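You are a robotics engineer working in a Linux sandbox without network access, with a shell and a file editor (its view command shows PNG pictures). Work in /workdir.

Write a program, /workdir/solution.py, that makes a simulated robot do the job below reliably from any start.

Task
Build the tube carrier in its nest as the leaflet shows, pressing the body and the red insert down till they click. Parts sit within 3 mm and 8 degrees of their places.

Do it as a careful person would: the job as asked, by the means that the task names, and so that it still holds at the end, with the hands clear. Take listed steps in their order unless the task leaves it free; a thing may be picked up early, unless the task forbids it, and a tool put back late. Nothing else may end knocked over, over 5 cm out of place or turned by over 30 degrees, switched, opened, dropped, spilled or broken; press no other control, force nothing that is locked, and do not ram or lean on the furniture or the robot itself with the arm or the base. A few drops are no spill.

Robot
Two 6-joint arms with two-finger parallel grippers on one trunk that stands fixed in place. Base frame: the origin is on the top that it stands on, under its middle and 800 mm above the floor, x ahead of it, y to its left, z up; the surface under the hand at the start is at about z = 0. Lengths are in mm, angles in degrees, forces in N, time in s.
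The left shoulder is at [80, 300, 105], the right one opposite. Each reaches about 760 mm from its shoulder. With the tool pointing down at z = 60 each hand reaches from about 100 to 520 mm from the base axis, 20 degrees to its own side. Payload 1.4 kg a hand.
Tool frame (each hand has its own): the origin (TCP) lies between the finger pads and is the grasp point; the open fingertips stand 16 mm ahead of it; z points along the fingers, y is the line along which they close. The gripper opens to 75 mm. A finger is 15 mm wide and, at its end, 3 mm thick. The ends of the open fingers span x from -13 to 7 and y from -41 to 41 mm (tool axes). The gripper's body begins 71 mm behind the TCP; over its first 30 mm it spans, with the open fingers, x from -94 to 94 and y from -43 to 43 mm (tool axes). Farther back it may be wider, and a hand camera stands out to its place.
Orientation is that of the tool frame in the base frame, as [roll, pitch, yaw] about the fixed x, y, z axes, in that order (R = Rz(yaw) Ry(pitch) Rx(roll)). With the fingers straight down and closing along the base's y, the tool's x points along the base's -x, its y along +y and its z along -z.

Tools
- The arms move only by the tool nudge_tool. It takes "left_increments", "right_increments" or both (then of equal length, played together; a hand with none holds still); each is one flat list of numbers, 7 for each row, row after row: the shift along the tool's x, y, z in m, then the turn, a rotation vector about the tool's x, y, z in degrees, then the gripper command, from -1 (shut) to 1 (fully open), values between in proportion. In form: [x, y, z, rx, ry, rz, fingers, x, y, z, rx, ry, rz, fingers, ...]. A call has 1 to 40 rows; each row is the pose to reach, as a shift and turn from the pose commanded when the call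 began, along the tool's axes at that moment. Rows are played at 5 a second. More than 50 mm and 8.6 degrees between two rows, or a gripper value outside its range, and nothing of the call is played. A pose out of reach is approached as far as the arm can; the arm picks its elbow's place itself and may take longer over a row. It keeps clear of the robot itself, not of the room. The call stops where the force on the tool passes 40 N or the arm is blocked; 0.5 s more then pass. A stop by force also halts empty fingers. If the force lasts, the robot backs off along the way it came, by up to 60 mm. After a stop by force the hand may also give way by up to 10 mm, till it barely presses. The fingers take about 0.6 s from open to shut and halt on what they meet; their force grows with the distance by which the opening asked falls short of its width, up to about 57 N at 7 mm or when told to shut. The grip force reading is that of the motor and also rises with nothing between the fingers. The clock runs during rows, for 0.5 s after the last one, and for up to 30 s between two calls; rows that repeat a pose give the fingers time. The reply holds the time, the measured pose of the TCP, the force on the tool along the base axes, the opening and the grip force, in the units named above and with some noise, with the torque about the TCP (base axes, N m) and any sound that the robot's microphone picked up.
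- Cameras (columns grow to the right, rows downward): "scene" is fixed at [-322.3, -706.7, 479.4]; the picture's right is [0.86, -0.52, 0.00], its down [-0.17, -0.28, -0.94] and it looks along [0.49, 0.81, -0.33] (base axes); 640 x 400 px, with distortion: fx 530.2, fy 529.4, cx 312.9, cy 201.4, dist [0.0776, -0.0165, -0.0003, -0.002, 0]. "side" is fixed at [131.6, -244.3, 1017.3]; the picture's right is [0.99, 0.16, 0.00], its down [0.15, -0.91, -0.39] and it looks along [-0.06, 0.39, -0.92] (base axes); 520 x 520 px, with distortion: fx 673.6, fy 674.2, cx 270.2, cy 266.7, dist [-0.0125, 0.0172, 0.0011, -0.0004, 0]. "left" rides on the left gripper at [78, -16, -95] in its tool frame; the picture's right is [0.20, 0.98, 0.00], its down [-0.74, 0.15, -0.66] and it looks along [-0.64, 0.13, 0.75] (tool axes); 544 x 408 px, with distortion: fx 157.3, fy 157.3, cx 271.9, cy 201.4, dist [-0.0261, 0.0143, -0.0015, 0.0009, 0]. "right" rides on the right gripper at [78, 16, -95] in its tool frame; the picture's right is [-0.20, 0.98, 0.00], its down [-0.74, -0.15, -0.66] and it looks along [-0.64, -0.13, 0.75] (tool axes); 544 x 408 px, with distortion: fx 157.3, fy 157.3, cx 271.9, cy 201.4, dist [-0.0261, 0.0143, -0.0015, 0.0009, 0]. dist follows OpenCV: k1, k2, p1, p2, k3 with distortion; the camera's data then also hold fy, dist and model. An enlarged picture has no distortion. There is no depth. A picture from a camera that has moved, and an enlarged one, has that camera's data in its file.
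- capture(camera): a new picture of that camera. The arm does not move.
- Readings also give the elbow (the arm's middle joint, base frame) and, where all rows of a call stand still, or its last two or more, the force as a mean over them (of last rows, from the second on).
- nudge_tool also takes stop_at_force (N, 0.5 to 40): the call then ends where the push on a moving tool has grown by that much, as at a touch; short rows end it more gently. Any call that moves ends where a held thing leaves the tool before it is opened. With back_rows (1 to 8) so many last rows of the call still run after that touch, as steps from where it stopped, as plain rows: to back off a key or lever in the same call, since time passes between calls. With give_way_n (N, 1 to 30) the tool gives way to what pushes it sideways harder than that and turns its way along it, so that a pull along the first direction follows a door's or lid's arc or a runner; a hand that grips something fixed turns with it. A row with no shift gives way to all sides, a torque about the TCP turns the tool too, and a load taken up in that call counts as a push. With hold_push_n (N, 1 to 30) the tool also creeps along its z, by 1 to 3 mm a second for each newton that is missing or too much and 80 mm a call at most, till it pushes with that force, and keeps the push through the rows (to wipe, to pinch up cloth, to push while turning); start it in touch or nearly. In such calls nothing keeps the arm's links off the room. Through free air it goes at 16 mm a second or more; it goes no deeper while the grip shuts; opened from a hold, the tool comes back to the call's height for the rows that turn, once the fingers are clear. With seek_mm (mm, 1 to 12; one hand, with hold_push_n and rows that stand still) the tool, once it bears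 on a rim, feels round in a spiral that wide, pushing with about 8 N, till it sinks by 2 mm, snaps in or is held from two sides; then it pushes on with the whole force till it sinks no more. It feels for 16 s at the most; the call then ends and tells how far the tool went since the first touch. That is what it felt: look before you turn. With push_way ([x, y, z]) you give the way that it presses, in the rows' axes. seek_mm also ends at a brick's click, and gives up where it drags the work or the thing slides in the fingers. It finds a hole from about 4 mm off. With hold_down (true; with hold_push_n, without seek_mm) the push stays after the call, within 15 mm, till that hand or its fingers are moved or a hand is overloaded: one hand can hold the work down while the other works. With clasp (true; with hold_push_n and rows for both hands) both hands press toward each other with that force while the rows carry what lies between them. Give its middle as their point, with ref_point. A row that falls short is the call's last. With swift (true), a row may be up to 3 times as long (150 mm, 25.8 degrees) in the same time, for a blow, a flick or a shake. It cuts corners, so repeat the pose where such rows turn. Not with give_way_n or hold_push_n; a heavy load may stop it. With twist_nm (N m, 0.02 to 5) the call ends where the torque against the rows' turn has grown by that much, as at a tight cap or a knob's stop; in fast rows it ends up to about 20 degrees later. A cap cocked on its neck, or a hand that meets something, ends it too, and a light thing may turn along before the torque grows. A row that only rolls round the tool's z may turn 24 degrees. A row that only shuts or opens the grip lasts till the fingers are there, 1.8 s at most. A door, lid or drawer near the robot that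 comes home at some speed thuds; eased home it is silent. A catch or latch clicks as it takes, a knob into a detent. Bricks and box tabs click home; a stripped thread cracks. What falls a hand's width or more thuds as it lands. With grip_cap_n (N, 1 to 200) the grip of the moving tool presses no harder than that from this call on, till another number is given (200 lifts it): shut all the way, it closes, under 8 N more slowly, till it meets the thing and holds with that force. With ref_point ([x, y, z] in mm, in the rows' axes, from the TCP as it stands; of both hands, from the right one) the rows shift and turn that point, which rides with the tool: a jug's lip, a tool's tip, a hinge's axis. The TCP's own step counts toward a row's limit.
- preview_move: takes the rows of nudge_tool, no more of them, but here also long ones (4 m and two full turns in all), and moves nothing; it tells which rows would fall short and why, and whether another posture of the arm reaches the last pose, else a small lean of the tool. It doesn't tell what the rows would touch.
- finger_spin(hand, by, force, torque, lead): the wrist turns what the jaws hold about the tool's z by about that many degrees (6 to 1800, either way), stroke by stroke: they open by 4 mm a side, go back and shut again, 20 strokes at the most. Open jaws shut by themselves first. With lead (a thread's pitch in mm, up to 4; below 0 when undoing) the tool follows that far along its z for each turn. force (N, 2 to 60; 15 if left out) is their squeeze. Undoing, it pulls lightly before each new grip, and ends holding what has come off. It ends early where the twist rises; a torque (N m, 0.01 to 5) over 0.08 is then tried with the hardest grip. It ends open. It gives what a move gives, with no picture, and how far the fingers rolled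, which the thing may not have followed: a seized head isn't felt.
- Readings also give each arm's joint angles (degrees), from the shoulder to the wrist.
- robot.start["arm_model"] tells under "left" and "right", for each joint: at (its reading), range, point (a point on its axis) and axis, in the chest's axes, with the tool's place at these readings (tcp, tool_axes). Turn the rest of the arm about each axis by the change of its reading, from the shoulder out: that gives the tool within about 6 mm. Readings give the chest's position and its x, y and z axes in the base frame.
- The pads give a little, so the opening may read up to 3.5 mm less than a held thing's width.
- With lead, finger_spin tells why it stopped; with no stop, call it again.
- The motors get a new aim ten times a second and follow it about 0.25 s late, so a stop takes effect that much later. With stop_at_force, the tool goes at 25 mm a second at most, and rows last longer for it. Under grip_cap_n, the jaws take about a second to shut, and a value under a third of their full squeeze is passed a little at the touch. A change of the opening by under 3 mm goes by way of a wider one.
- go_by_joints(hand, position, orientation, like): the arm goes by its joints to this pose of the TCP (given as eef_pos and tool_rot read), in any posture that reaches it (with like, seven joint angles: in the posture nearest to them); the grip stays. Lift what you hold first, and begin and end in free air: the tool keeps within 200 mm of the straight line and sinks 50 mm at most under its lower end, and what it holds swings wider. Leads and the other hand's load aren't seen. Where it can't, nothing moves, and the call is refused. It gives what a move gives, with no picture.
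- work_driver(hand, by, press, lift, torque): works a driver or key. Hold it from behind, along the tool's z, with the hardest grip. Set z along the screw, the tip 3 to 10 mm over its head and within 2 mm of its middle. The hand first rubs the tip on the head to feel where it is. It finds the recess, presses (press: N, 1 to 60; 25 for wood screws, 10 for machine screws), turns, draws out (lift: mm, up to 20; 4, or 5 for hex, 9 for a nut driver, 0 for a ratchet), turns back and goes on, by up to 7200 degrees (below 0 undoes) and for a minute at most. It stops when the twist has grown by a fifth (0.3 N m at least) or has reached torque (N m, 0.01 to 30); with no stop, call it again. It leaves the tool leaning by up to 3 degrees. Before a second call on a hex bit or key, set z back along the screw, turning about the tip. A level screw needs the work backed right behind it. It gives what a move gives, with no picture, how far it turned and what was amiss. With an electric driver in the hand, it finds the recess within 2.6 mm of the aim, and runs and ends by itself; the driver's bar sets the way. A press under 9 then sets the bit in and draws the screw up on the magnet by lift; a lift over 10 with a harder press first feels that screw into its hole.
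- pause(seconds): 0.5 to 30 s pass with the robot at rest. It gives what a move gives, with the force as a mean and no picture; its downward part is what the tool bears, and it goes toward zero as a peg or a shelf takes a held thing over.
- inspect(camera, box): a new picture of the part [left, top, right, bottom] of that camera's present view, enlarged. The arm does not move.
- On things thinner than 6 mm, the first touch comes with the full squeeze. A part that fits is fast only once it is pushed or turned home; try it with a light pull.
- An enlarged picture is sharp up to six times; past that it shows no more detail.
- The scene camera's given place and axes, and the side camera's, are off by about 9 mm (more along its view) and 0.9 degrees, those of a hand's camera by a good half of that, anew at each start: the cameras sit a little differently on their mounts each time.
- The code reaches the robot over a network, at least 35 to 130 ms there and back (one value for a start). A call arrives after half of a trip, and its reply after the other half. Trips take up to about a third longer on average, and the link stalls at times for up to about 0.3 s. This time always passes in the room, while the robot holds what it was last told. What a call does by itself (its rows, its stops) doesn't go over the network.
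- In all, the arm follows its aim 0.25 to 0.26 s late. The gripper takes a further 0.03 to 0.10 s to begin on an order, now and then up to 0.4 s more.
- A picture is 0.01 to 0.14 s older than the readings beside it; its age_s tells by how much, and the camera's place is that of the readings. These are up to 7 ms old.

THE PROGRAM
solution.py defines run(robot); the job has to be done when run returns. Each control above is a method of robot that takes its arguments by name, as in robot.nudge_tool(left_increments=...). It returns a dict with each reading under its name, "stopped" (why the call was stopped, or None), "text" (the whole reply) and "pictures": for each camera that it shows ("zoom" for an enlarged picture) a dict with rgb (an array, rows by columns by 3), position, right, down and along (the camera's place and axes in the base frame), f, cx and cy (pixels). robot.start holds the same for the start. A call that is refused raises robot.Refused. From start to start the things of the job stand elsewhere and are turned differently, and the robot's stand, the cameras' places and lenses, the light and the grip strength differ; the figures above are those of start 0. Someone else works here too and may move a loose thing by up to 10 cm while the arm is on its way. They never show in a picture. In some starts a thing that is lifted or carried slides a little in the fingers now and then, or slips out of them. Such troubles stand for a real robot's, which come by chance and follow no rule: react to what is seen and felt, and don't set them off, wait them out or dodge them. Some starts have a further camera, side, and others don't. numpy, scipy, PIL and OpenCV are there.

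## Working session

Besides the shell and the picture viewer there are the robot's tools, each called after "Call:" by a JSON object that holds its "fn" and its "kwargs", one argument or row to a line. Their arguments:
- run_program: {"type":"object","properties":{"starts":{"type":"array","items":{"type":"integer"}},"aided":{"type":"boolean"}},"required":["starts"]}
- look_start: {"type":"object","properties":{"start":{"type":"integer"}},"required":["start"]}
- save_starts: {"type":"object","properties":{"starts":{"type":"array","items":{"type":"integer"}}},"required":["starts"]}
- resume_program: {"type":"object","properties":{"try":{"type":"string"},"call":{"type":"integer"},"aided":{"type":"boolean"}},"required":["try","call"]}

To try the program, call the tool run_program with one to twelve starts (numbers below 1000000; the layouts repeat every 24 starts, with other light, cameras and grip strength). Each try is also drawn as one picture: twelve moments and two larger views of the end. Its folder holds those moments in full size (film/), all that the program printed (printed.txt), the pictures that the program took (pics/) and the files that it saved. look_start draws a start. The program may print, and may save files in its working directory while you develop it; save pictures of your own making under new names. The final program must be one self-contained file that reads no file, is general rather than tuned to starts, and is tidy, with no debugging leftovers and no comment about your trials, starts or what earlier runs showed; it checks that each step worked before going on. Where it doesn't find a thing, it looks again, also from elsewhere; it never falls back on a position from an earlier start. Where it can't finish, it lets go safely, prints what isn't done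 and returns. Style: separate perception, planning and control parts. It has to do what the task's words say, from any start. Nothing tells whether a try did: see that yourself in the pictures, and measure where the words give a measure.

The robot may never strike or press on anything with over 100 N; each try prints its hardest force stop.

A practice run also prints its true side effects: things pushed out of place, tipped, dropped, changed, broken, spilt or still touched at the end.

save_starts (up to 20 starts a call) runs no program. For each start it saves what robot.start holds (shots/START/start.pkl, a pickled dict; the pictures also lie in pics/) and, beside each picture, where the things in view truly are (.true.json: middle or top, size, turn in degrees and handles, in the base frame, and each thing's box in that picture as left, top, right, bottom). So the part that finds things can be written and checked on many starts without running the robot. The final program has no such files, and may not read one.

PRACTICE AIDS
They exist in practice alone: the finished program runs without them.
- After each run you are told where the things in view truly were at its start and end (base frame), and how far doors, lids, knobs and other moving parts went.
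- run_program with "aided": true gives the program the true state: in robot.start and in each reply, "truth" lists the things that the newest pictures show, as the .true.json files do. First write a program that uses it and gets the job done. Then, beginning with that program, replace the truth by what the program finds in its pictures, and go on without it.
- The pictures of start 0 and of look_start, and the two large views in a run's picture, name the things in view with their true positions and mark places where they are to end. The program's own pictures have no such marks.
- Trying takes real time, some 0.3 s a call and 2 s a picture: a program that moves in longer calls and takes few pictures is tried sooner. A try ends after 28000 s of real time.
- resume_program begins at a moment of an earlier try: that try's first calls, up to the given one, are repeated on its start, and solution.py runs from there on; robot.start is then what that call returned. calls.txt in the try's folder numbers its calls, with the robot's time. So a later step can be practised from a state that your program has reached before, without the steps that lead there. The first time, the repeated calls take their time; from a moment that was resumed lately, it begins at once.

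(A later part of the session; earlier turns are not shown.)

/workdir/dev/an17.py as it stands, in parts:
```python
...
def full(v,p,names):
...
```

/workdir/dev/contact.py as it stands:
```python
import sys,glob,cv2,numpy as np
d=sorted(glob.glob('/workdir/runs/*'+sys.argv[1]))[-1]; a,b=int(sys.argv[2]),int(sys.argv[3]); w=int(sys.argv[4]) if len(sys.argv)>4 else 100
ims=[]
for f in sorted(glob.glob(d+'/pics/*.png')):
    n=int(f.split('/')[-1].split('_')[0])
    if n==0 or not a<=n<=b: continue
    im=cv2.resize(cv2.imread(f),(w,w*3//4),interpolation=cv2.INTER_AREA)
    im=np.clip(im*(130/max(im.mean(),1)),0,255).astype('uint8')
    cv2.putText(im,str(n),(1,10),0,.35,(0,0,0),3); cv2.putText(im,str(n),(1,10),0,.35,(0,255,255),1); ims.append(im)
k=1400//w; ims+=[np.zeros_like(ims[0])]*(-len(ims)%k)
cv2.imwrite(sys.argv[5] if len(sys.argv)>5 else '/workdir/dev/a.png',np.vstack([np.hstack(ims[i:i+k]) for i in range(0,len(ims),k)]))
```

View /workdir/dev/a.png

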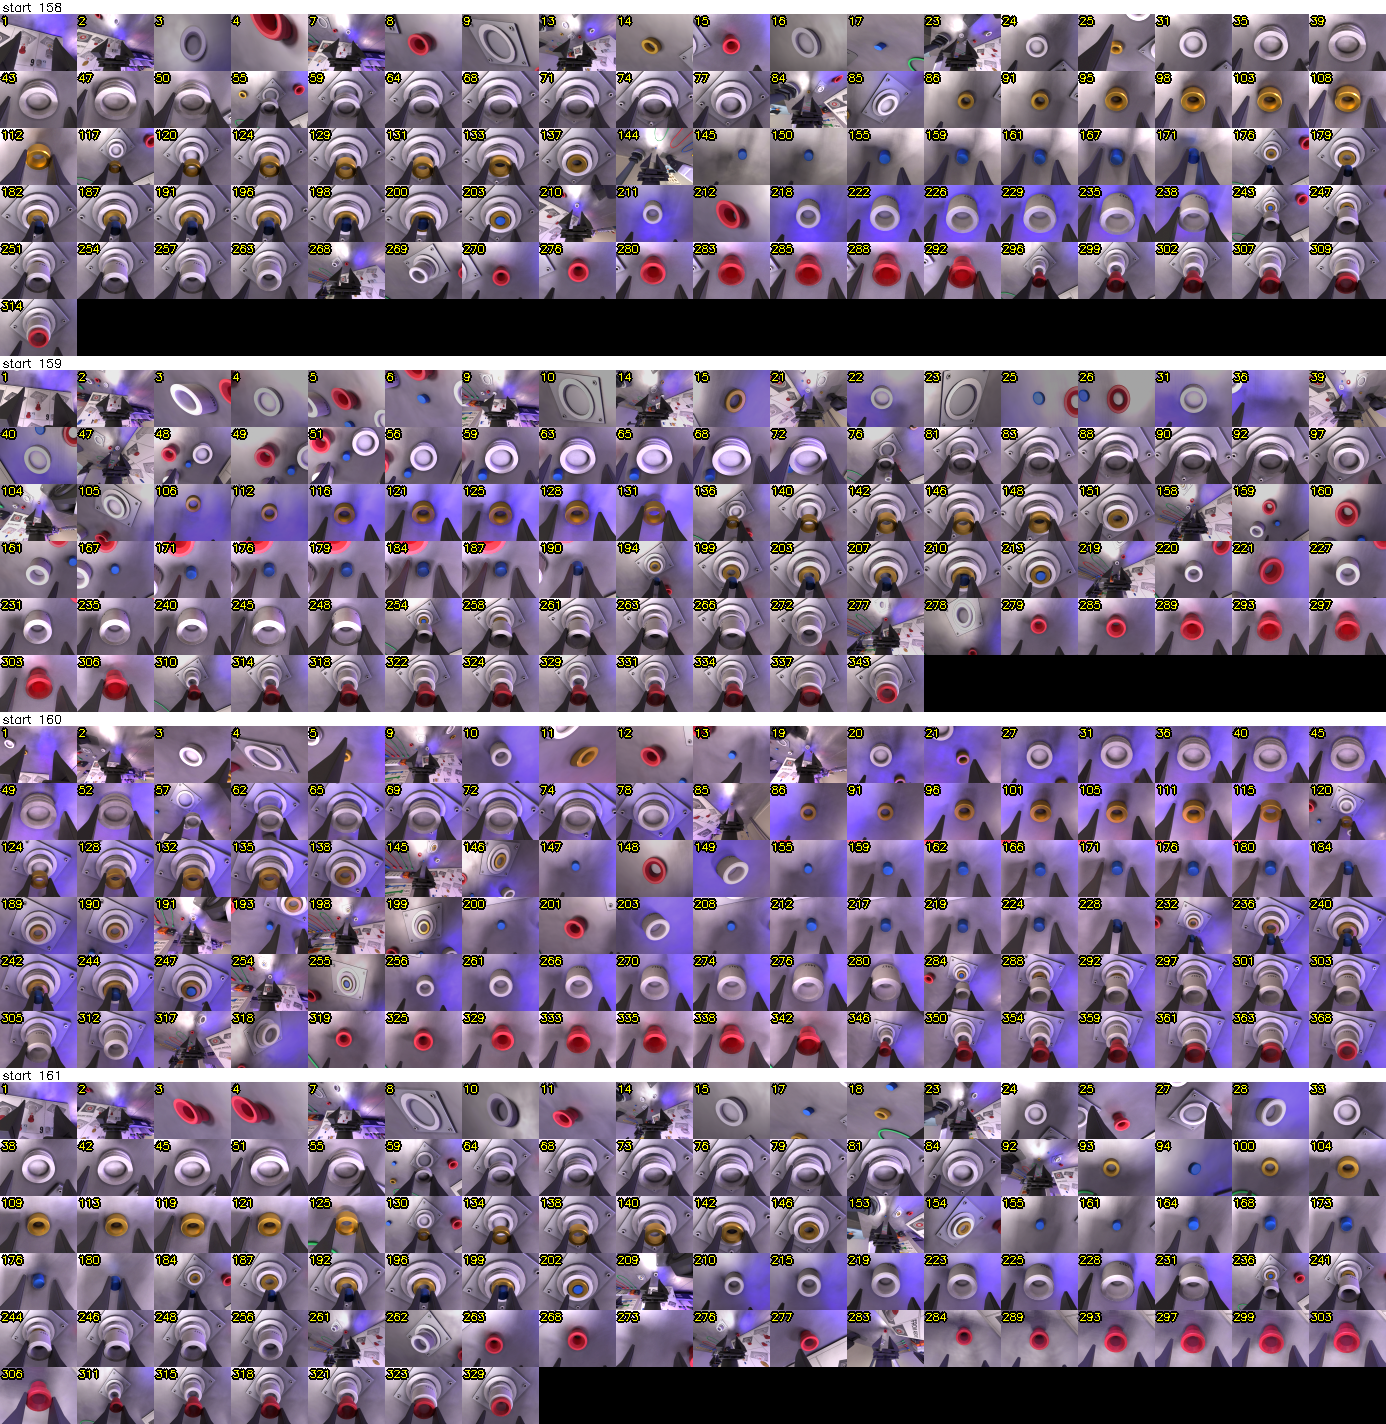

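View /workdir/dev/b.png

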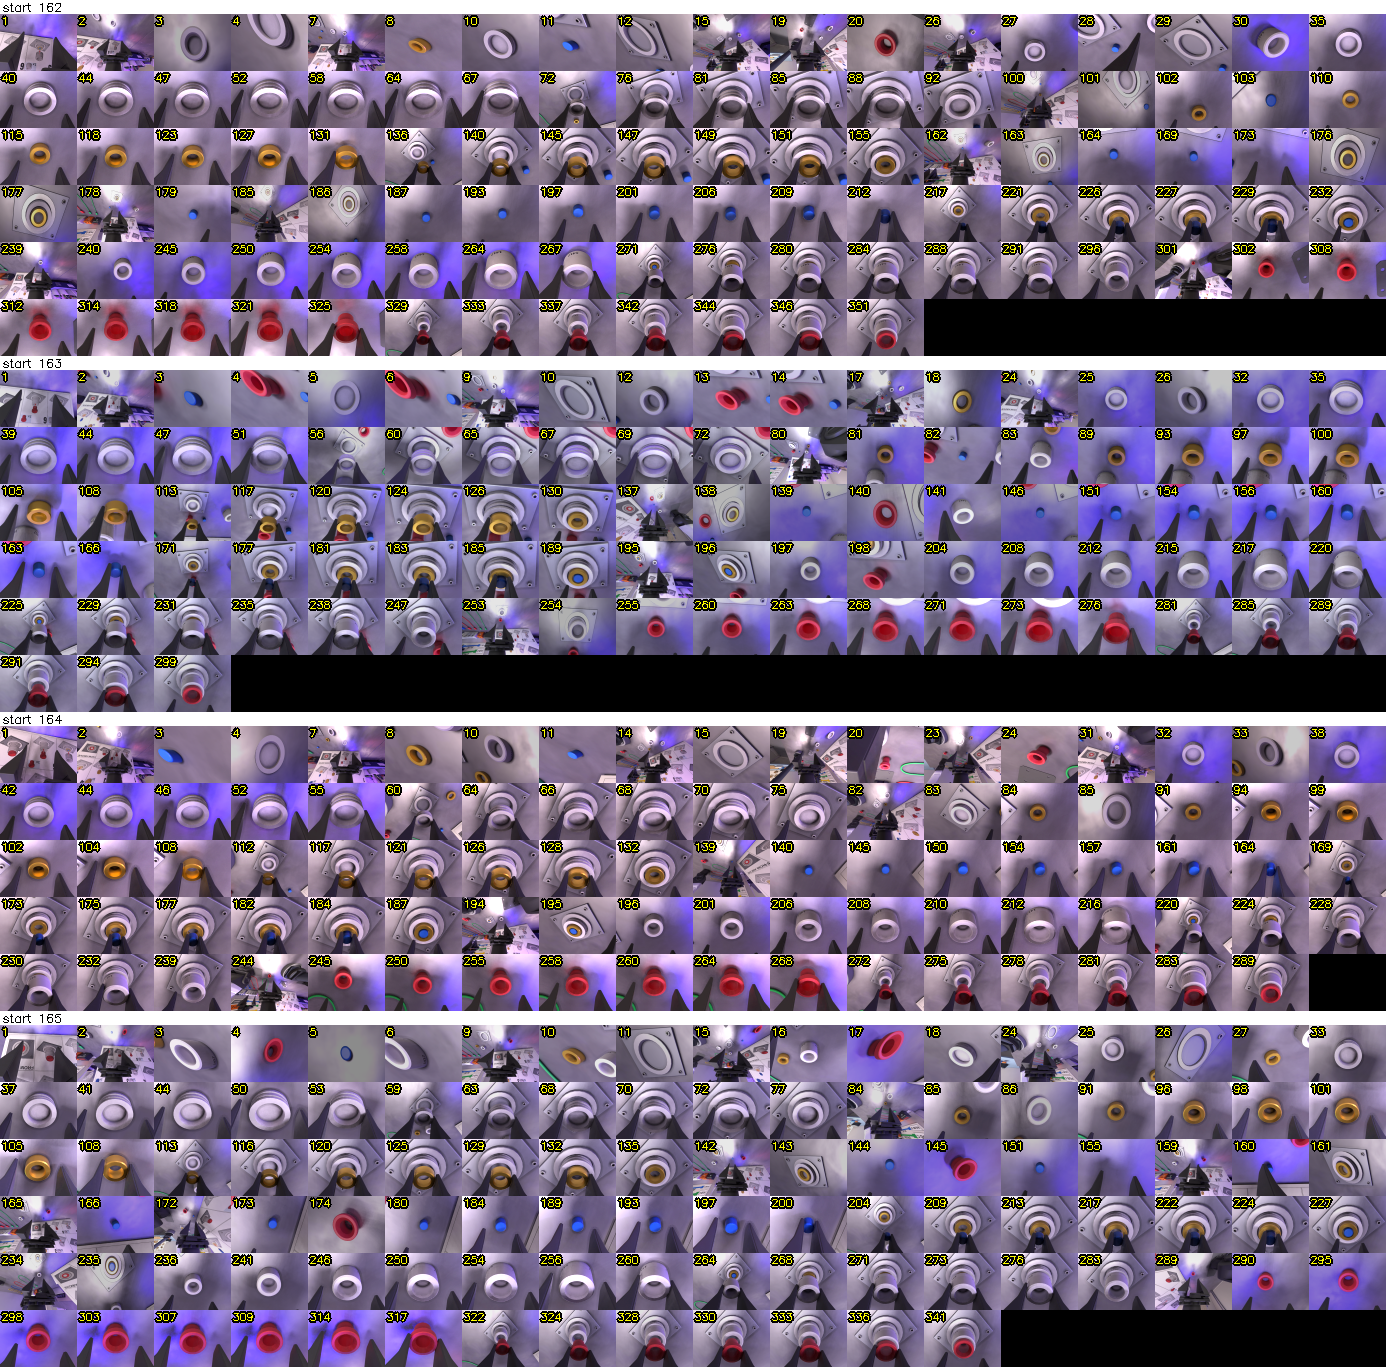

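View /workdir/dev/c.png

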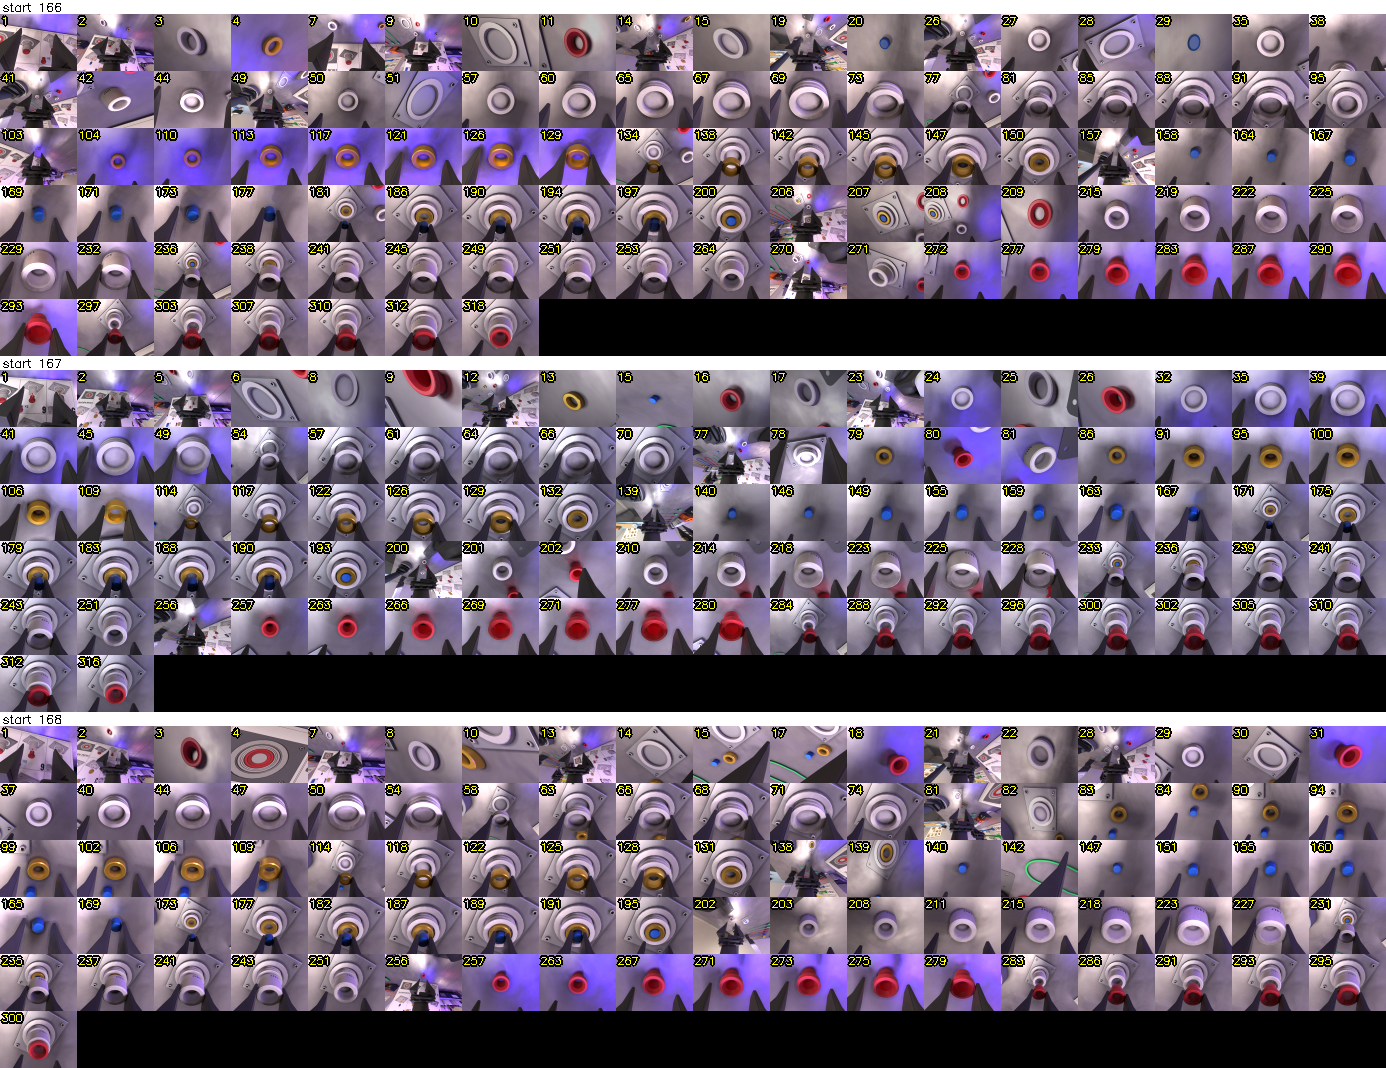

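Call:
{"fn": "run_program", "kwargs": {
  "starts": [170,171,172,173,174,175,176,177,178,179,180,229]
}}

```text
start 170: the program ran to its end; ended at 275 s after 290 calls; force stops 0; side effects: none; picture: runs/063_start170/film.png
truly, at the start (base frame, mm): ribbed carrier foot middle [269.0, 397.0, 9.0], turned 20.0 degrees; brass ballast ring middle [81.0, 80.0, 6.0], turned -165.0 degrees; blue chip capsule middle [146.0, -111.0, 6.0], turned -70.0 degrees; numbered carrier body middle [80.0, 140.0, 15.0], turned -125.0 degrees; red funnel insert middle [293.0, 304.0, 14.0], turned 107.0 degrees; blue plug middle [377.0, -293.0, 7.0], turned -90.0 degrees; red plug middle [377.0, -227.0, 7.0], turned -90.0 degrees; carrier leaflet middle [454.0, 302.0, 133.0], turned -90.0 degrees; red plug middle [377.0, -163.0, 7.0], turned -90.0 degrees; red lead middle [250.0, -195.0, 3.0]; green plug middle [377.0, -97.0, 7.0], turned -90.0 degrees; green plug middle [377.0, -33.0, 7.0], turned -90.0 degrees; green lead middle [250.0, -65.0, 3.0]
truly, at the end (base frame, mm): ribbed carrier foot middle [183.0, 150.0, 15.0], turned 12.0 degrees; brass ballast ring middle [183.0, 151.0, 21.0], turned -171.0 degrees; blue chip capsule middle [184.0, 151.0, 21.0], turned -112.0 degrees; numbered carrier body middle [183.0, 150.0, 38.0], turned -113.0 degrees; red funnel insert middle [183.0, 150.0, 46.0], turned -15.0 degrees; blue plug middle [377.0, -293.0, 7.0], turned -90.0 degrees; red plug middle [377.0, -227.0, 7.0], turned -90.0 degrees; red plug middle [377.0, -163.0, 7.0], turned -90.0 degrees; carrier leaflet middle [454.0, 302.0, 133.0], turned -90.0 degrees; red lead middle [250.0, -195.0, 3.0]; green plug middle [377.0, -97.0, 7.0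], turned -90.0 degrees; green plug middle [377.0, -33.0, 7.0], turned -90.0 degrees; green lead middle [250.0, -65.0, 3.0]

start 171: the program ran to its end; ended at 391 s after 434 calls; force stops 0; side effects: none; picture: runs/063_start171/film.png
truly, at the start (base frame, mm): ribbed carrier foot middle [186.0, 93.0, 9.0], turned 175.0 degrees; brass ballast ring middle [177.0, 147.0, 6.0], turned 118.0 degrees; blue chip capsule middle [196.0, -33.0, 6.0], turned 46.0 degrees; numbered carrier body middle [119.0, 175.0, 15.0], turned -113.0 degrees; red funnel insert middle [158.0, -106.0, 14.0], turned 94.0 degrees; red plug middle [327.0, -313.0, 7.0], turned -90.0 degrees; green plug middle [327.0, -247.0, 7.0], turned -90.0 degrees; red plug middle [327.0, -377.0, 7.0], turned -90.0 degrees; green plug middle [327.0, -183.0, 7.0], turned -90.0 degrees; red lead middle [200.0, -345.0, 3.0]; green lead middle [200.0, -215.0, 3.0]; blue plug middle [327.0, -443.0, 7.0], turned -90.0 degrees; carrier leaflet middle [357.0, 224.0, 133.0], turned -93.0 degrees; label roll middle [591.0, 643.0, 147.0], turned -180.0 degrees
truly, at the end (base frame, mm): ribbed carrier foot middle [133.0, -1.0, 15.0], turned -161.0 degrees; brass ballast ring middle [133.0, -1.0, 21.0], turned 117.0 degrees; blue chip capsule middle [134.0, -2.0, 21.0], turned 132.0 degrees; numbered carrier body middle [133.0, -1.0, 38.0], turned -129.0 degrees; red funnel insert middle [133.0, -1.0, 46.0], turned 95.0 degrees; red plug middle [327.0, -313.0, 7.0], turned -90.0 degrees; green plug middle [327.0, -247.0, 7.0], turned -90.0 degrees; red plug middle [327.0, -377.0, 7.0], turned -90.0 degrees; carrier leaflet middle [357.0, 224.0, 133.0], turned -93.0 degrees;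 green plug middle [327.0, -183.0, 7.0], turned -90.0 degrees; red lead middle [200.0, -345.0, 3.0]; green lead middle [200.0, -215.0, 3.0]; blue plug middle [327.0, -443.0, 7.0], turned -90.0 degrees

start 172: the program ran to its end; ended at 256 s after 305 calls; force stops 0; side effects: none; picture: runs/063_start172/film.png
truly, at the start (base frame, mm): ribbed carrier foot middle [231.0, 44.0, 9.0], turned 74.0 degrees; brass ballast ring middle [53.0, 68.0, 6.0], turned 151.0 degrees; blue chip capsule middle [111.0, 142.0, 6.0], turned -144.0 degrees; numbered carrier body middle [222.0, 241.0, 15.0], turned 166.0 degrees; red funnel insert middle [190.0, 342.0, 14.0], turned -19.0 degrees; carrier leaflet middle [408.0, 328.0, 133.0], turned -92.0 degrees; blue plug middle [377.0, -293.0, 7.0], turned -90.0 degrees; red plug middle [377.0, -227.0, 7.0], turned -90.0 degrees; red plug middle [377.0, -163.0, 7.0], turned -90.0 degrees; red lead middle [250.0, -195.0, 3.0]; green plug middle [377.0, -97.0, 7.0], turned -90.0 degrees; green plug middle [377.0, -33.0, 7.0], turned -90.0 degrees; green lead middle [250.0, -65.0, 3.0]
truly, at the end (base frame, mm): ribbed carrier foot middle [182.0, 150.0, 15.0], turned 77.0 degrees; brass ballast ring middle [182.0, 151.0, 21.0], turned 94.0 degrees; blue chip capsule middle [182.0, 151.0, 21.0], turned -83.0 degrees; numbered carrier body middle [182.0, 150.0, 38.0], turned -175.0 degrees; red funnel insert middle [182.0, 150.0, 46.0], turned -124.0 degrees; blue plug middle [377.0, -293.0, 7.0], turned -90.0 degrees; red plug middle [377.0, -227.0, 7.0], turned -90.0 degrees; red plug middle [377.0, -163.0, 7.0], turned -90.0 degrees; carrier leaflet middle [408.0, 328.0, 133.0], turned -92.0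 degrees; red lead middle [250.0, -195.0, 3.0]; green plug middle [377.0, -97.0, 7.0], turned -90.0 degrees; green plug middle [377.0, -33.0, 7.0], turned -90.0 degrees; green lead middle [250.0, -65.0, 3.0]

start 173: the program ran to its end; ended at 225 s after 287 calls; force stops 0; side effects: none; picture: runs/063_start173/film.png
truly, at the start (base frame, mm): ribbed carrier foot middle [274.0, 334.0, 9.0], turned 32.0 degrees; brass ballast ring middle [305.0, 142.0, 6.0], turned -77.0 degrees; blue chip capsule middle [268.0, 146.0, 6.0], turned 161.0 degrees; numbered carrier body middle [173.0, 244.0, 15.0], turned 56.0 degrees; red funnel insert middle [223.0, 57.0, 14.0], turned -128.0 degrees; blue plug middle [377.0, -293.0, 7.0], turned -90.0 degrees; red plug middle [377.0, -227.0, 7.0], turned -90.0 degrees; carrier leaflet middle [461.0, 305.0, 133.0], turned -89.0 degrees; red plug middle [377.0, -163.0, 7.0], turned -90.0 degrees; red lead middle [250.0, -195.0, 3.0]; green plug middle [377.0, -97.0, 7.0], turned -90.0 degrees; green plug middle [377.0, -33.0, 7.0], turned -90.0 degrees; green lead middle [250.0, -65.0, 3.0]
truly, at the end (base frame, mm): ribbed carrier foot middle [183.0, 150.0, 15.0], turned -29.0 degrees; brass ballast ring middle [183.0, 150.0, 21.0], turned -41.0 degrees; blue chip capsule middle [182.0, 150.0, 21.0], turned 167.0 degrees; numbered carrier body middle [183.0, 150.0, 38.0], turned -8.0 degrees; red funnel insert middle [183.0, 150.0, 46.0], turned -122.0 degrees; blue plug middle [377.0, -293.0, 7.0], turned -90.0 degrees; red plug middle [377.0, -227.0, 7.0], turned -90.0 degrees; red plug middle [377.0, -163.0, 7.0], turned -90.0 degrees; red lead middle [250.0, -195.0, 3.0]; carrier leaflet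 middle [461.0, 305.0, 133.0], turned -89.0 degrees; green plug middle [377.0, -97.0, 7.0], turned -90.0 degrees; green plug middle [377.0, -33.0, 7.0], turned -90.0 degrees; green lead middle [250.0, -65.0, 3.0]

start 174: the program ran to its end; ended at 227 s after 267 calls; force stops 0; side effects: none; picture: runs/063_start174/film.png
truly, at the start (base frame, mm): ribbed carrier foot middle [0.0, 160.0, 9.0], turned 123.0 degrees; brass ballast ring middle [215.0, -45.0, 6.0], turned -23.0 degrees; blue chip capsule middle [270.0, 19.0, 6.0], turned 84.0 degrees; numbered carrier body middle [207.0, 236.0, 15.0], turned -63.0 degrees; red funnel insert middle [148.0, 182.0, 14.0], turned 129.0 degrees; red plug middle [327.0, -327.0, 7.0], turned -90.0 degrees; red plug middle [327.0, -263.0, 7.0], turned -90.0 degrees; carrier leaflet middle [404.0, 211.0, 133.0], turned -92.0 degrees; blue plug middle [327.0, -393.0, 7.0], turned -90.0 degrees; green plug middle [327.0, -197.0, 7.0], turned -90.0 degrees; red lead middle [200.0, -295.0, 3.0]; green plug middle [327.0, -133.0, 7.0], turned -90.0 degrees; green lead middle [200.0, -165.0, 3.0]
truly, at the end (base frame, mm): ribbed carrier foot middle [132.0, 50.0, 15.0], turned -147.0 degrees; brass ballast ring middle [132.0, 50.0, 21.0], turned -31.0 degrees; blue chip capsule middle [133.0, 51.0, 21.0], turned 92.0 degrees; numbered carrier body middle [132.0, 50.0, 38.0], turned -135.0 degrees; red funnel insert middle [132.0, 50.0, 46.0], turned 76.0 degrees; red plug middle [327.0, -327.0, 7.0], turned -90.0 degrees; red plug middle [327.0, -263.0, 7.0], turned -90.0 degrees; blue plug middle [327.0, -393.0, 7.0], turned -90.0 degrees; green plug middle [327.0, -197.0, 7.0], turned -90.0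 degrees; red lead middle [200.0, -295.0, 3.0]; carrier leaflet middle [404.0, 211.0, 133.0], turned -92.0 degrees; green plug middle [327.0, -133.0, 7.0], turned -90.0 degrees; green lead middle [200.0, -165.0, 3.0]

start 175: the program ran to its end; ended at 232 s after 285 calls; force stops 0; side effects: none; picture: runs/063_start175/film.png
truly, at the start (base frame, mm): ribbed carrier foot middle [180.0, 195.0, 9.0], turned 0.0 degrees; brass ballast ring middle [148.0, -65.0, 6.0], turned 106.0 degrees; blue chip capsule middle [152.0, -128.0, 6.0], turned -4.0 degrees; numbered carrier body middle [212.0, 124.0, 15.0], turned -46.0 degrees; red funnel insert middle [243.0, 209.0, 14.0], turned 153.0 degrees; red plug middle [377.0, -327.0, 7.0], turned -90.0 degrees; red plug middle [377.0, -263.0, 7.0], turned -90.0 degrees; blue plug middle [377.0, -393.0, 7.0], turned -90.0 degrees; green plug middle [377.0, -197.0, 7.0], turned -90.0 degrees; red lead middle [250.0, -295.0, 3.0]; carrier leaflet middle [458.0, 169.0, 133.0], turned -77.0 degrees; green plug middle [377.0, -133.0, 7.0], turned -90.0 degrees; green lead middle [250.0, -165.0, 3.0]
truly, at the end (base frame, mm): ribbed carrier foot middle [184.0, 50.0, 15.0], turned -79.0 degrees; brass ballast ring middle [184.0, 50.0, 21.0], turned 120.0 degrees; blue chip capsule middle [185.0, 49.0, 21.0], turned -90.0 degrees; numbered carrier body middle [184.0, 50.0, 38.0], turned -39.0 degrees; red funnel insert middle [184.0, 50.0, 46.0], turned 115.0 degrees; red plug middle [377.0, -327.0, 7.0], turned -90.0 degrees; red plug middle [377.0, -263.0, 7.0], turned -90.0 degrees; blue plug middle [377.0, -393.0, 7.0], turned -90.0 degrees; green plug middle [377.0, -197.0, 7.0], turned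 -90.0 degrees; red lead middle [250.0, -295.0, 3.0]; green plug middle [377.0, -133.0, 7.0], turned -90.0 degrees; green lead middle [250.0, -165.0, 3.0]; carrier leaflet middle [458.0, 169.0, 133.0], turned -77.0 degrees

start 176: the program ran to its end; ended at 223 s after 276 calls; force stops 0; side effects: none; picture: runs/063_start176/film.png
truly, at the start (base frame, mm): ribbed carrier foot middle [244.0, 221.0, 9.0], turned -92.0 degrees; brass ballast ring middle [261.0, 317.0, 6.0], turned -140.0 degrees; blue chip capsule middle [79.0, -51.0, 6.0], turned -12.0 degrees; numbered carrier body middle [261.0, 87.0, 15.0], turned 161.0 degrees; red funnel insert middle [79.0, 41.0, 14.0], turned 115.0 degrees; red plug middle [377.0, -277.0, 7.0], turned -90.0 degrees; blue plug middle [377.0, -343.0, 7.0], turned -90.0 degrees; red plug middle [377.0, -213.0, 7.0], turned -90.0 degrees; carrier leaflet middle [464.0, 250.0, 133.0], turned -90.0 degrees; green plug middle [377.0, -147.0, 7.0], turned -90.0 degrees; red lead middle [250.0, -245.0, 3.0]; green plug middle [377.0, -83.0, 7.0], turned -90.0 degrees; green lead middle [250.0, -115.0, 3.0]
truly, at the end (base frame, mm): ribbed carrier foot middle [183.0, 101.0, 15.0], turned -99.0 degrees; brass ballast ring middle [183.0, 102.0, 21.0], turned 156.0 degrees; blue chip capsule middle [183.0, 102.0, 21.0], turned -93.0 degrees; numbered carrier body middle [183.0, 101.0, 38.0], turned 149.0 degrees; red funnel insert middle [183.0, 101.0, 46.0], turned 34.0 degrees; red plug middle [377.0, -277.0, 7.0], turned -90.0 degrees; blue plug middle [377.0, -343.0, 7.0], turned -90.0 degrees; red plug middle [377.0, -213.0, 7.0], turned -90.0 degrees; green plug middle [377.0, -147.0,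 7.0], turned -90.0 degrees; red lead middle [250.0, -245.0, 3.0]; carrier leaflet middle [464.0, 250.0, 133.0], turned -90.0 degrees; green plug middle [377.0, -83.0, 7.0], turned -90.0 degrees; green lead middle [250.0, -115.0, 3.0]

start 177: the program ran to its end; ended at 182 s after 245 calls; force stops 0; side effects: none; picture: runs/063_start177/film.png
truly, at the start (base frame, mm): ribbed carrier foot middle [234.0, 265.0, 9.0], turned 6.0 degrees; brass ballast ring middle [114.0, 115.0, 6.0], turned -86.0 degrees; blue chip capsule middle [277.0, 83.0, 6.0], turned -142.0 degrees; numbered carrier body middle [240.0, 341.0, 15.0], turned -109.0 degrees; red funnel insert middle [122.0, 202.0, 14.0], turned -88.0 degrees; blue plug middle [377.0, -293.0, 7.0], turned -90.0 degrees; red plug middle [377.0, -227.0, 7.0], turned -90.0 degrees; carrier leaflet middle [443.0, 288.0, 133.0], turned -94.0 degrees; red plug middle [377.0, -163.0, 7.0], turned -90.0 degrees; red lead middle [250.0, -195.0, 3.0]; green plug middle [377.0, -97.0, 7.0], turned -90.0 degrees; green plug middle [377.0, -33.0, 7.0], turned -90.0 degrees; green lead middle [250.0, -65.0, 3.0]
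truly, at the end (base frame, mm): ribbed carrier foot middle [183.0, 151.0, 15.0], turned 5.0 degrees; brass ballast ring middle [183.0, 151.0, 21.0], turned -62.0 degrees; blue chip capsule middle [182.0, 151.0, 21.0], turned -116.0 degrees; numbered carrier body middle [183.0, 151.0, 38.0], turned -171.0 degrees; red funnel insert middle [183.0, 151.0, 46.0], turned -111.0 degrees; blue plug middle [377.0, -293.0, 7.0], turned -90.0 degrees; red plug middle [377.0, -227.0, 7.0], turned -90.0 degrees; red plug middle [377.0, -163.0, 7.0], turned -90.0 degrees; carrier leaflet middle [443.0, 288.0, 133.0], turned -94.0 degrees; red lead middle [250.0, -195.0, 3.0]; green plug middle [377.0, -97.0, 7.0], turned -90.0 degrees; green plug middle [377.0, -33.0, 7.0], turned -90.0 degrees; green lead middle [250.0, -65.0, 3.0]

start 178: the program ran to its end; ended at 224 s after 290 calls; force stops 0; side effects: none; picture: runs/063_start178/film.png
truly, at the start (base frame, mm): ribbed carrier foot middle [279.0, 121.0, 9.0], turned -18.0 degrees; brass ballast ring middle [236.0, -23.0, 6.0], turned 100.0 degrees; blue chip capsule middle [181.0, 125.0, 6.0], turned -69.0 degrees; numbered carrier body middle [149.0, 168.0, 15.0], turned -100.0 degrees; red funnel insert middle [95.0, -59.0, 14.0], turned -55.0 degrees; red plug middle [377.0, -327.0, 7.0], turned -90.0 degrees; red plug middle [377.0, -263.0, 7.0], turned -90.0 degrees; blue plug middle [377.0, -393.0, 7.0], turned -90.0 degrees; green plug middle [377.0, -197.0, 7.0], turned -90.0 degrees; carrier leaflet middle [431.0, 216.0, 133.0], turned -90.0 degrees; red lead middle [250.0, -295.0, 3.0]; green plug middle [377.0, -133.0, 7.0], turned -90.0 degrees; green lead middle [250.0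, -165.0, 3.0]
truly, at the end (base frame, mm): ribbed carrier foot middle [184.0, 50.0, 15.0], turned 7.0 degrees; brass ballast ring middle [184.0, 50.0, 21.0], turned 29.0 degrees; blue chip capsule middle [184.0, 49.0, 21.0], turned -58.0 degrees; numbered carrier body middle [184.0, 50.0, 38.0], turned -139.0 degrees; red funnel insert middle [184.0, 50.0, 46.0], turned -113.0 degrees; red plug middle [377.0, -327.0, 7.0], turned -90.0 degrees; red plug middle [377.0, -263.0, 7.0], turned -90.0 degrees; blue plug middle [377.0, -393.0, 7.0], turned -90.0 degrees; green plug middle [377.0, -197.0, 7.0], turned -90.0 degrees; red lead middle [250.0, -295.0, 3.0]; carrier leaflet middle [431.0, 216.0, 133.0], turned -90.0 degrees; green plug middle [377.0, -133.0, 7.0], turned -90.0 degrees; green lead middle [250.0, -165.0, 3.0]

start 179: the program ran to its end; ended at 252 s after 286 calls; force stops 0; side effects: none; picture: runs/063_start179/film.png
truly, at the start (base frame, mm): ribbed carrier foot middle [83.0, 133.0, 9.0], turned 45.0 degrees; brass ballast ring middle [281.0, 145.0, 6.0], turned 92.0 degrees; blue chip capsule middle [147.0, 130.0, 6.0], turned -77.0 degrees; numbered carrier body middle [124.0, -34.0, 15.0], turned 163.0 degrees; red funnel insert middle [263.0, 240.0, 14.0], turned 13.0 degrees; red plug middle [377.0, -327.0, 7.0], turned -90.0 degrees; red plug middle [377.0, -263.0, 7.0], turned -90.0 degrees; blue plug middle [377.0, -393.0, 7.0], turned -90.0 degrees; green plug middle [377.0, -197.0, 7.0], turned -90.0 degrees; carrier leaflet middle [467.0, 238.0, 133.0], turned -76.0 degrees; red lead middle [250.0, -295.0, 3.0]; green plug middle [377.0, -133.0, 7.0], turned -90.0 degrees; green lead middle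 [250.0, -165.0, 3.0]
truly, at the end (base frame, mm): ribbed carrier foot middle [184.0, 50.0, 15.0], turned 0.0 degrees; brass ballast ring middle [184.0, 50.0, 21.0], turned 62.0 degrees; blue chip capsule middle [184.0, 50.0, 21.0], turned -78.0 degrees; numbered carrier body middle [184.0, 50.0, 38.0], turned 179.0 degrees; red funnel insert middle [184.0, 50.0, 46.0], turned -35.0 degrees; red plug middle [377.0, -327.0, 7.0], turned -90.0 degrees; red plug middle [377.0, -263.0, 7.0], turned -90.0 degrees; blue plug middle [377.0, -393.0, 7.0], turned -90.0 degrees; green plug middle [377.0, -197.0, 7.0], turned -90.0 degrees; red lead middle [250.0, -295.0, 3.0]; green plug middle [377.0, -133.0, 7.0], turned -90.0 degrees; carrier leaflet middle [467.0, 238.0, 133.0], turned -76.0 degrees; green lead middle [250.0, -165.0, 3.0]

start 180: the program ran to its end; ended at 542 s after 543 calls; force stops 0; side effects: none; picture: runs/063_start180/film.png
truly, at the start (base frame, mm): ribbed carrier foot middle [188.0, 382.0, 9.0], turned -91.0 degrees; brass ballast ring middle [77.0, 151.0, 6.0], turned -34.0 degrees; blue chip capsule middle [242.0, 22.0, 6.0], turned -39.0 degrees; numbered carrier body middle [268.0, 267.0, 15.0], turned 68.0 degrees; red funnel insert middle [143.0, 221.0, 14.0], turned 56.0 degrees; blue plug middle [377.0, -293.0, 7.0], turned -90.0 degrees; red plug middle [377.0, -227.0, 7.0], turned -90.0 degrees; carrier leaflet middle [449.0, 320.0, 133.0], turned -90.0 degrees; red plug middle [377.0, -163.0, 7.0], turned -90.0 degrees; red lead middle [250.0, -195.0, 3.0]; green plug middle [377.0, -97.0, 7.0], turned -90.0 degrees; green plug middle [377.0, -33.0, 7.0], turned -90.0 degrees; green lead middle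 [250.0, -65.0, 3.0]
truly, at the end (base frame, mm): ribbed carrier foot middle [182.0, 151.0, 15.0], turned 147.0 degrees; brass ballast ring middle [182.0, 151.0, 21.0], turned -164.0 degrees; blue chip capsule middle [183.0, 151.0, 21.0], turned -32.0 degrees; numbered carrier body middle [182.0, 151.0, 38.0], turned 86.0 degrees; red funnel insert middle [182.0, 151.0, 46.0], turned 11.0 degrees; blue plug middle [377.0, -293.0, 7.0], turned -90.0 degrees; red plug middle [377.0, -227.0, 7.0], turned -90.0 degrees; red plug middle [377.0, -163.0, 7.0], turned -90.0 degrees; carrier leaflet middle [449.0, 320.0, 133.0], turned -90.0 degrees; red lead middle [250.0, -195.0, 3.0]; green plug middle [377.0, -97.0, 7.0], turned -90.0 degrees; green plug middle [377.0, -33.0, 7.0], turned -90.0 degrees; green lead middle [250.0, -65.0, 3.0]

start 229: the program ran to its end; ended at 343 s after 315 calls; force stops 0; side effects: none; picture: runs/063_start229/film.png
truly, at the start (base frame, mm): ribbed carrier foot middle [221.0, 174.0, 9.0], turned 178.0 degrees; brass ballast ring middle [50.0, 174.0, 6.0], turned -54.0 degrees; blue chip capsule middle [0.0, 138.0, 6.0], turned 61.0 degrees; numbered carrier body middle [290.0, 19.0, 15.0], turned -60.0 degrees; red funnel insert middle [104.0, 75.0, 14.0], turned -82.0 degrees; carrier leaflet middle [387.0, 344.0, 133.0], turned -94.0 degrees; red plug middle [377.0, -327.0, 7.0], turned -90.0 degrees; red plug middle [377.0, -263.0, 7.0], turned -90.0 degrees; blue plug middle [377.0, -393.0, 7.0], turned -90.0 degrees; green plug middle [377.0, -197.0, 7.0], turned -90.0 degrees; red lead middle [250.0, -295.0, 3.0]; green plug middle [377.0, -133.0, 7.0], turned -90.0 degrees; green lead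 middle [250.0, -165.0, 3.0]
truly, at the end (base frame, mm): ribbed carrier foot middle [183.0, 50.0, 15.0], turned -131.0 degrees; brass ballast ring middle [182.0, 50.0, 21.0], turned 38.0 degrees; blue chip capsule middle [518.0, 86.0, 6.0], turned -11.0 degrees; numbered carrier body middle [290.0, 19.0, 15.0], turned -60.0 degrees; red funnel insert middle [104.0, 75.0, 14.0], turned -82.0 degrees; red plug middle [377.0, -327.0, 7.0], turned -90.0 degrees; red plug middle [377.0, -263.0, 7.0], turned -90.0 degrees; blue plug middle [377.0, -393.0, 7.0], turned -90.0 degrees; green plug middle [377.0, -197.0, 7.0], turned -90.0 degrees; carrier leaflet middle [387.0, 344.0, 133.0], turned -94.0 degrees; red lead middle [250.0, -295.0, 3.0]; green plug middle [377.0, -133.0, 7.0], turned -90.0 degrees; green lead middle [250.0, -165.0, 3.0]
Not put in: capsule, body, insert (cannot find the capsule).
```

```bash
cd /workdir && python dev/contact.py 063_start229 170 999 100 dev/a.png; for s in 171 180; do python dev/contact.py 063_start$s 1 999 77 dev/c$s.png; done; python - <<'E'
import cv2,numpy as np
for out,ss in (('b',(171,180)),):
    rows=[]
    for s in ss:
        im=cv2.imread(f'dev/c{s}.png'); bar=np.full((14,im.shape[1],3),255,'uint8'); cv2.putText(bar,f'start {s}',(2,11),0,.4,(0,0,0),1); rows+=[bar,im]
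    cv2.imwrite(f'dev/{out}.png',np.vstack(rows))
E
rm dev/c1??.png
```

```text
(no output)
```

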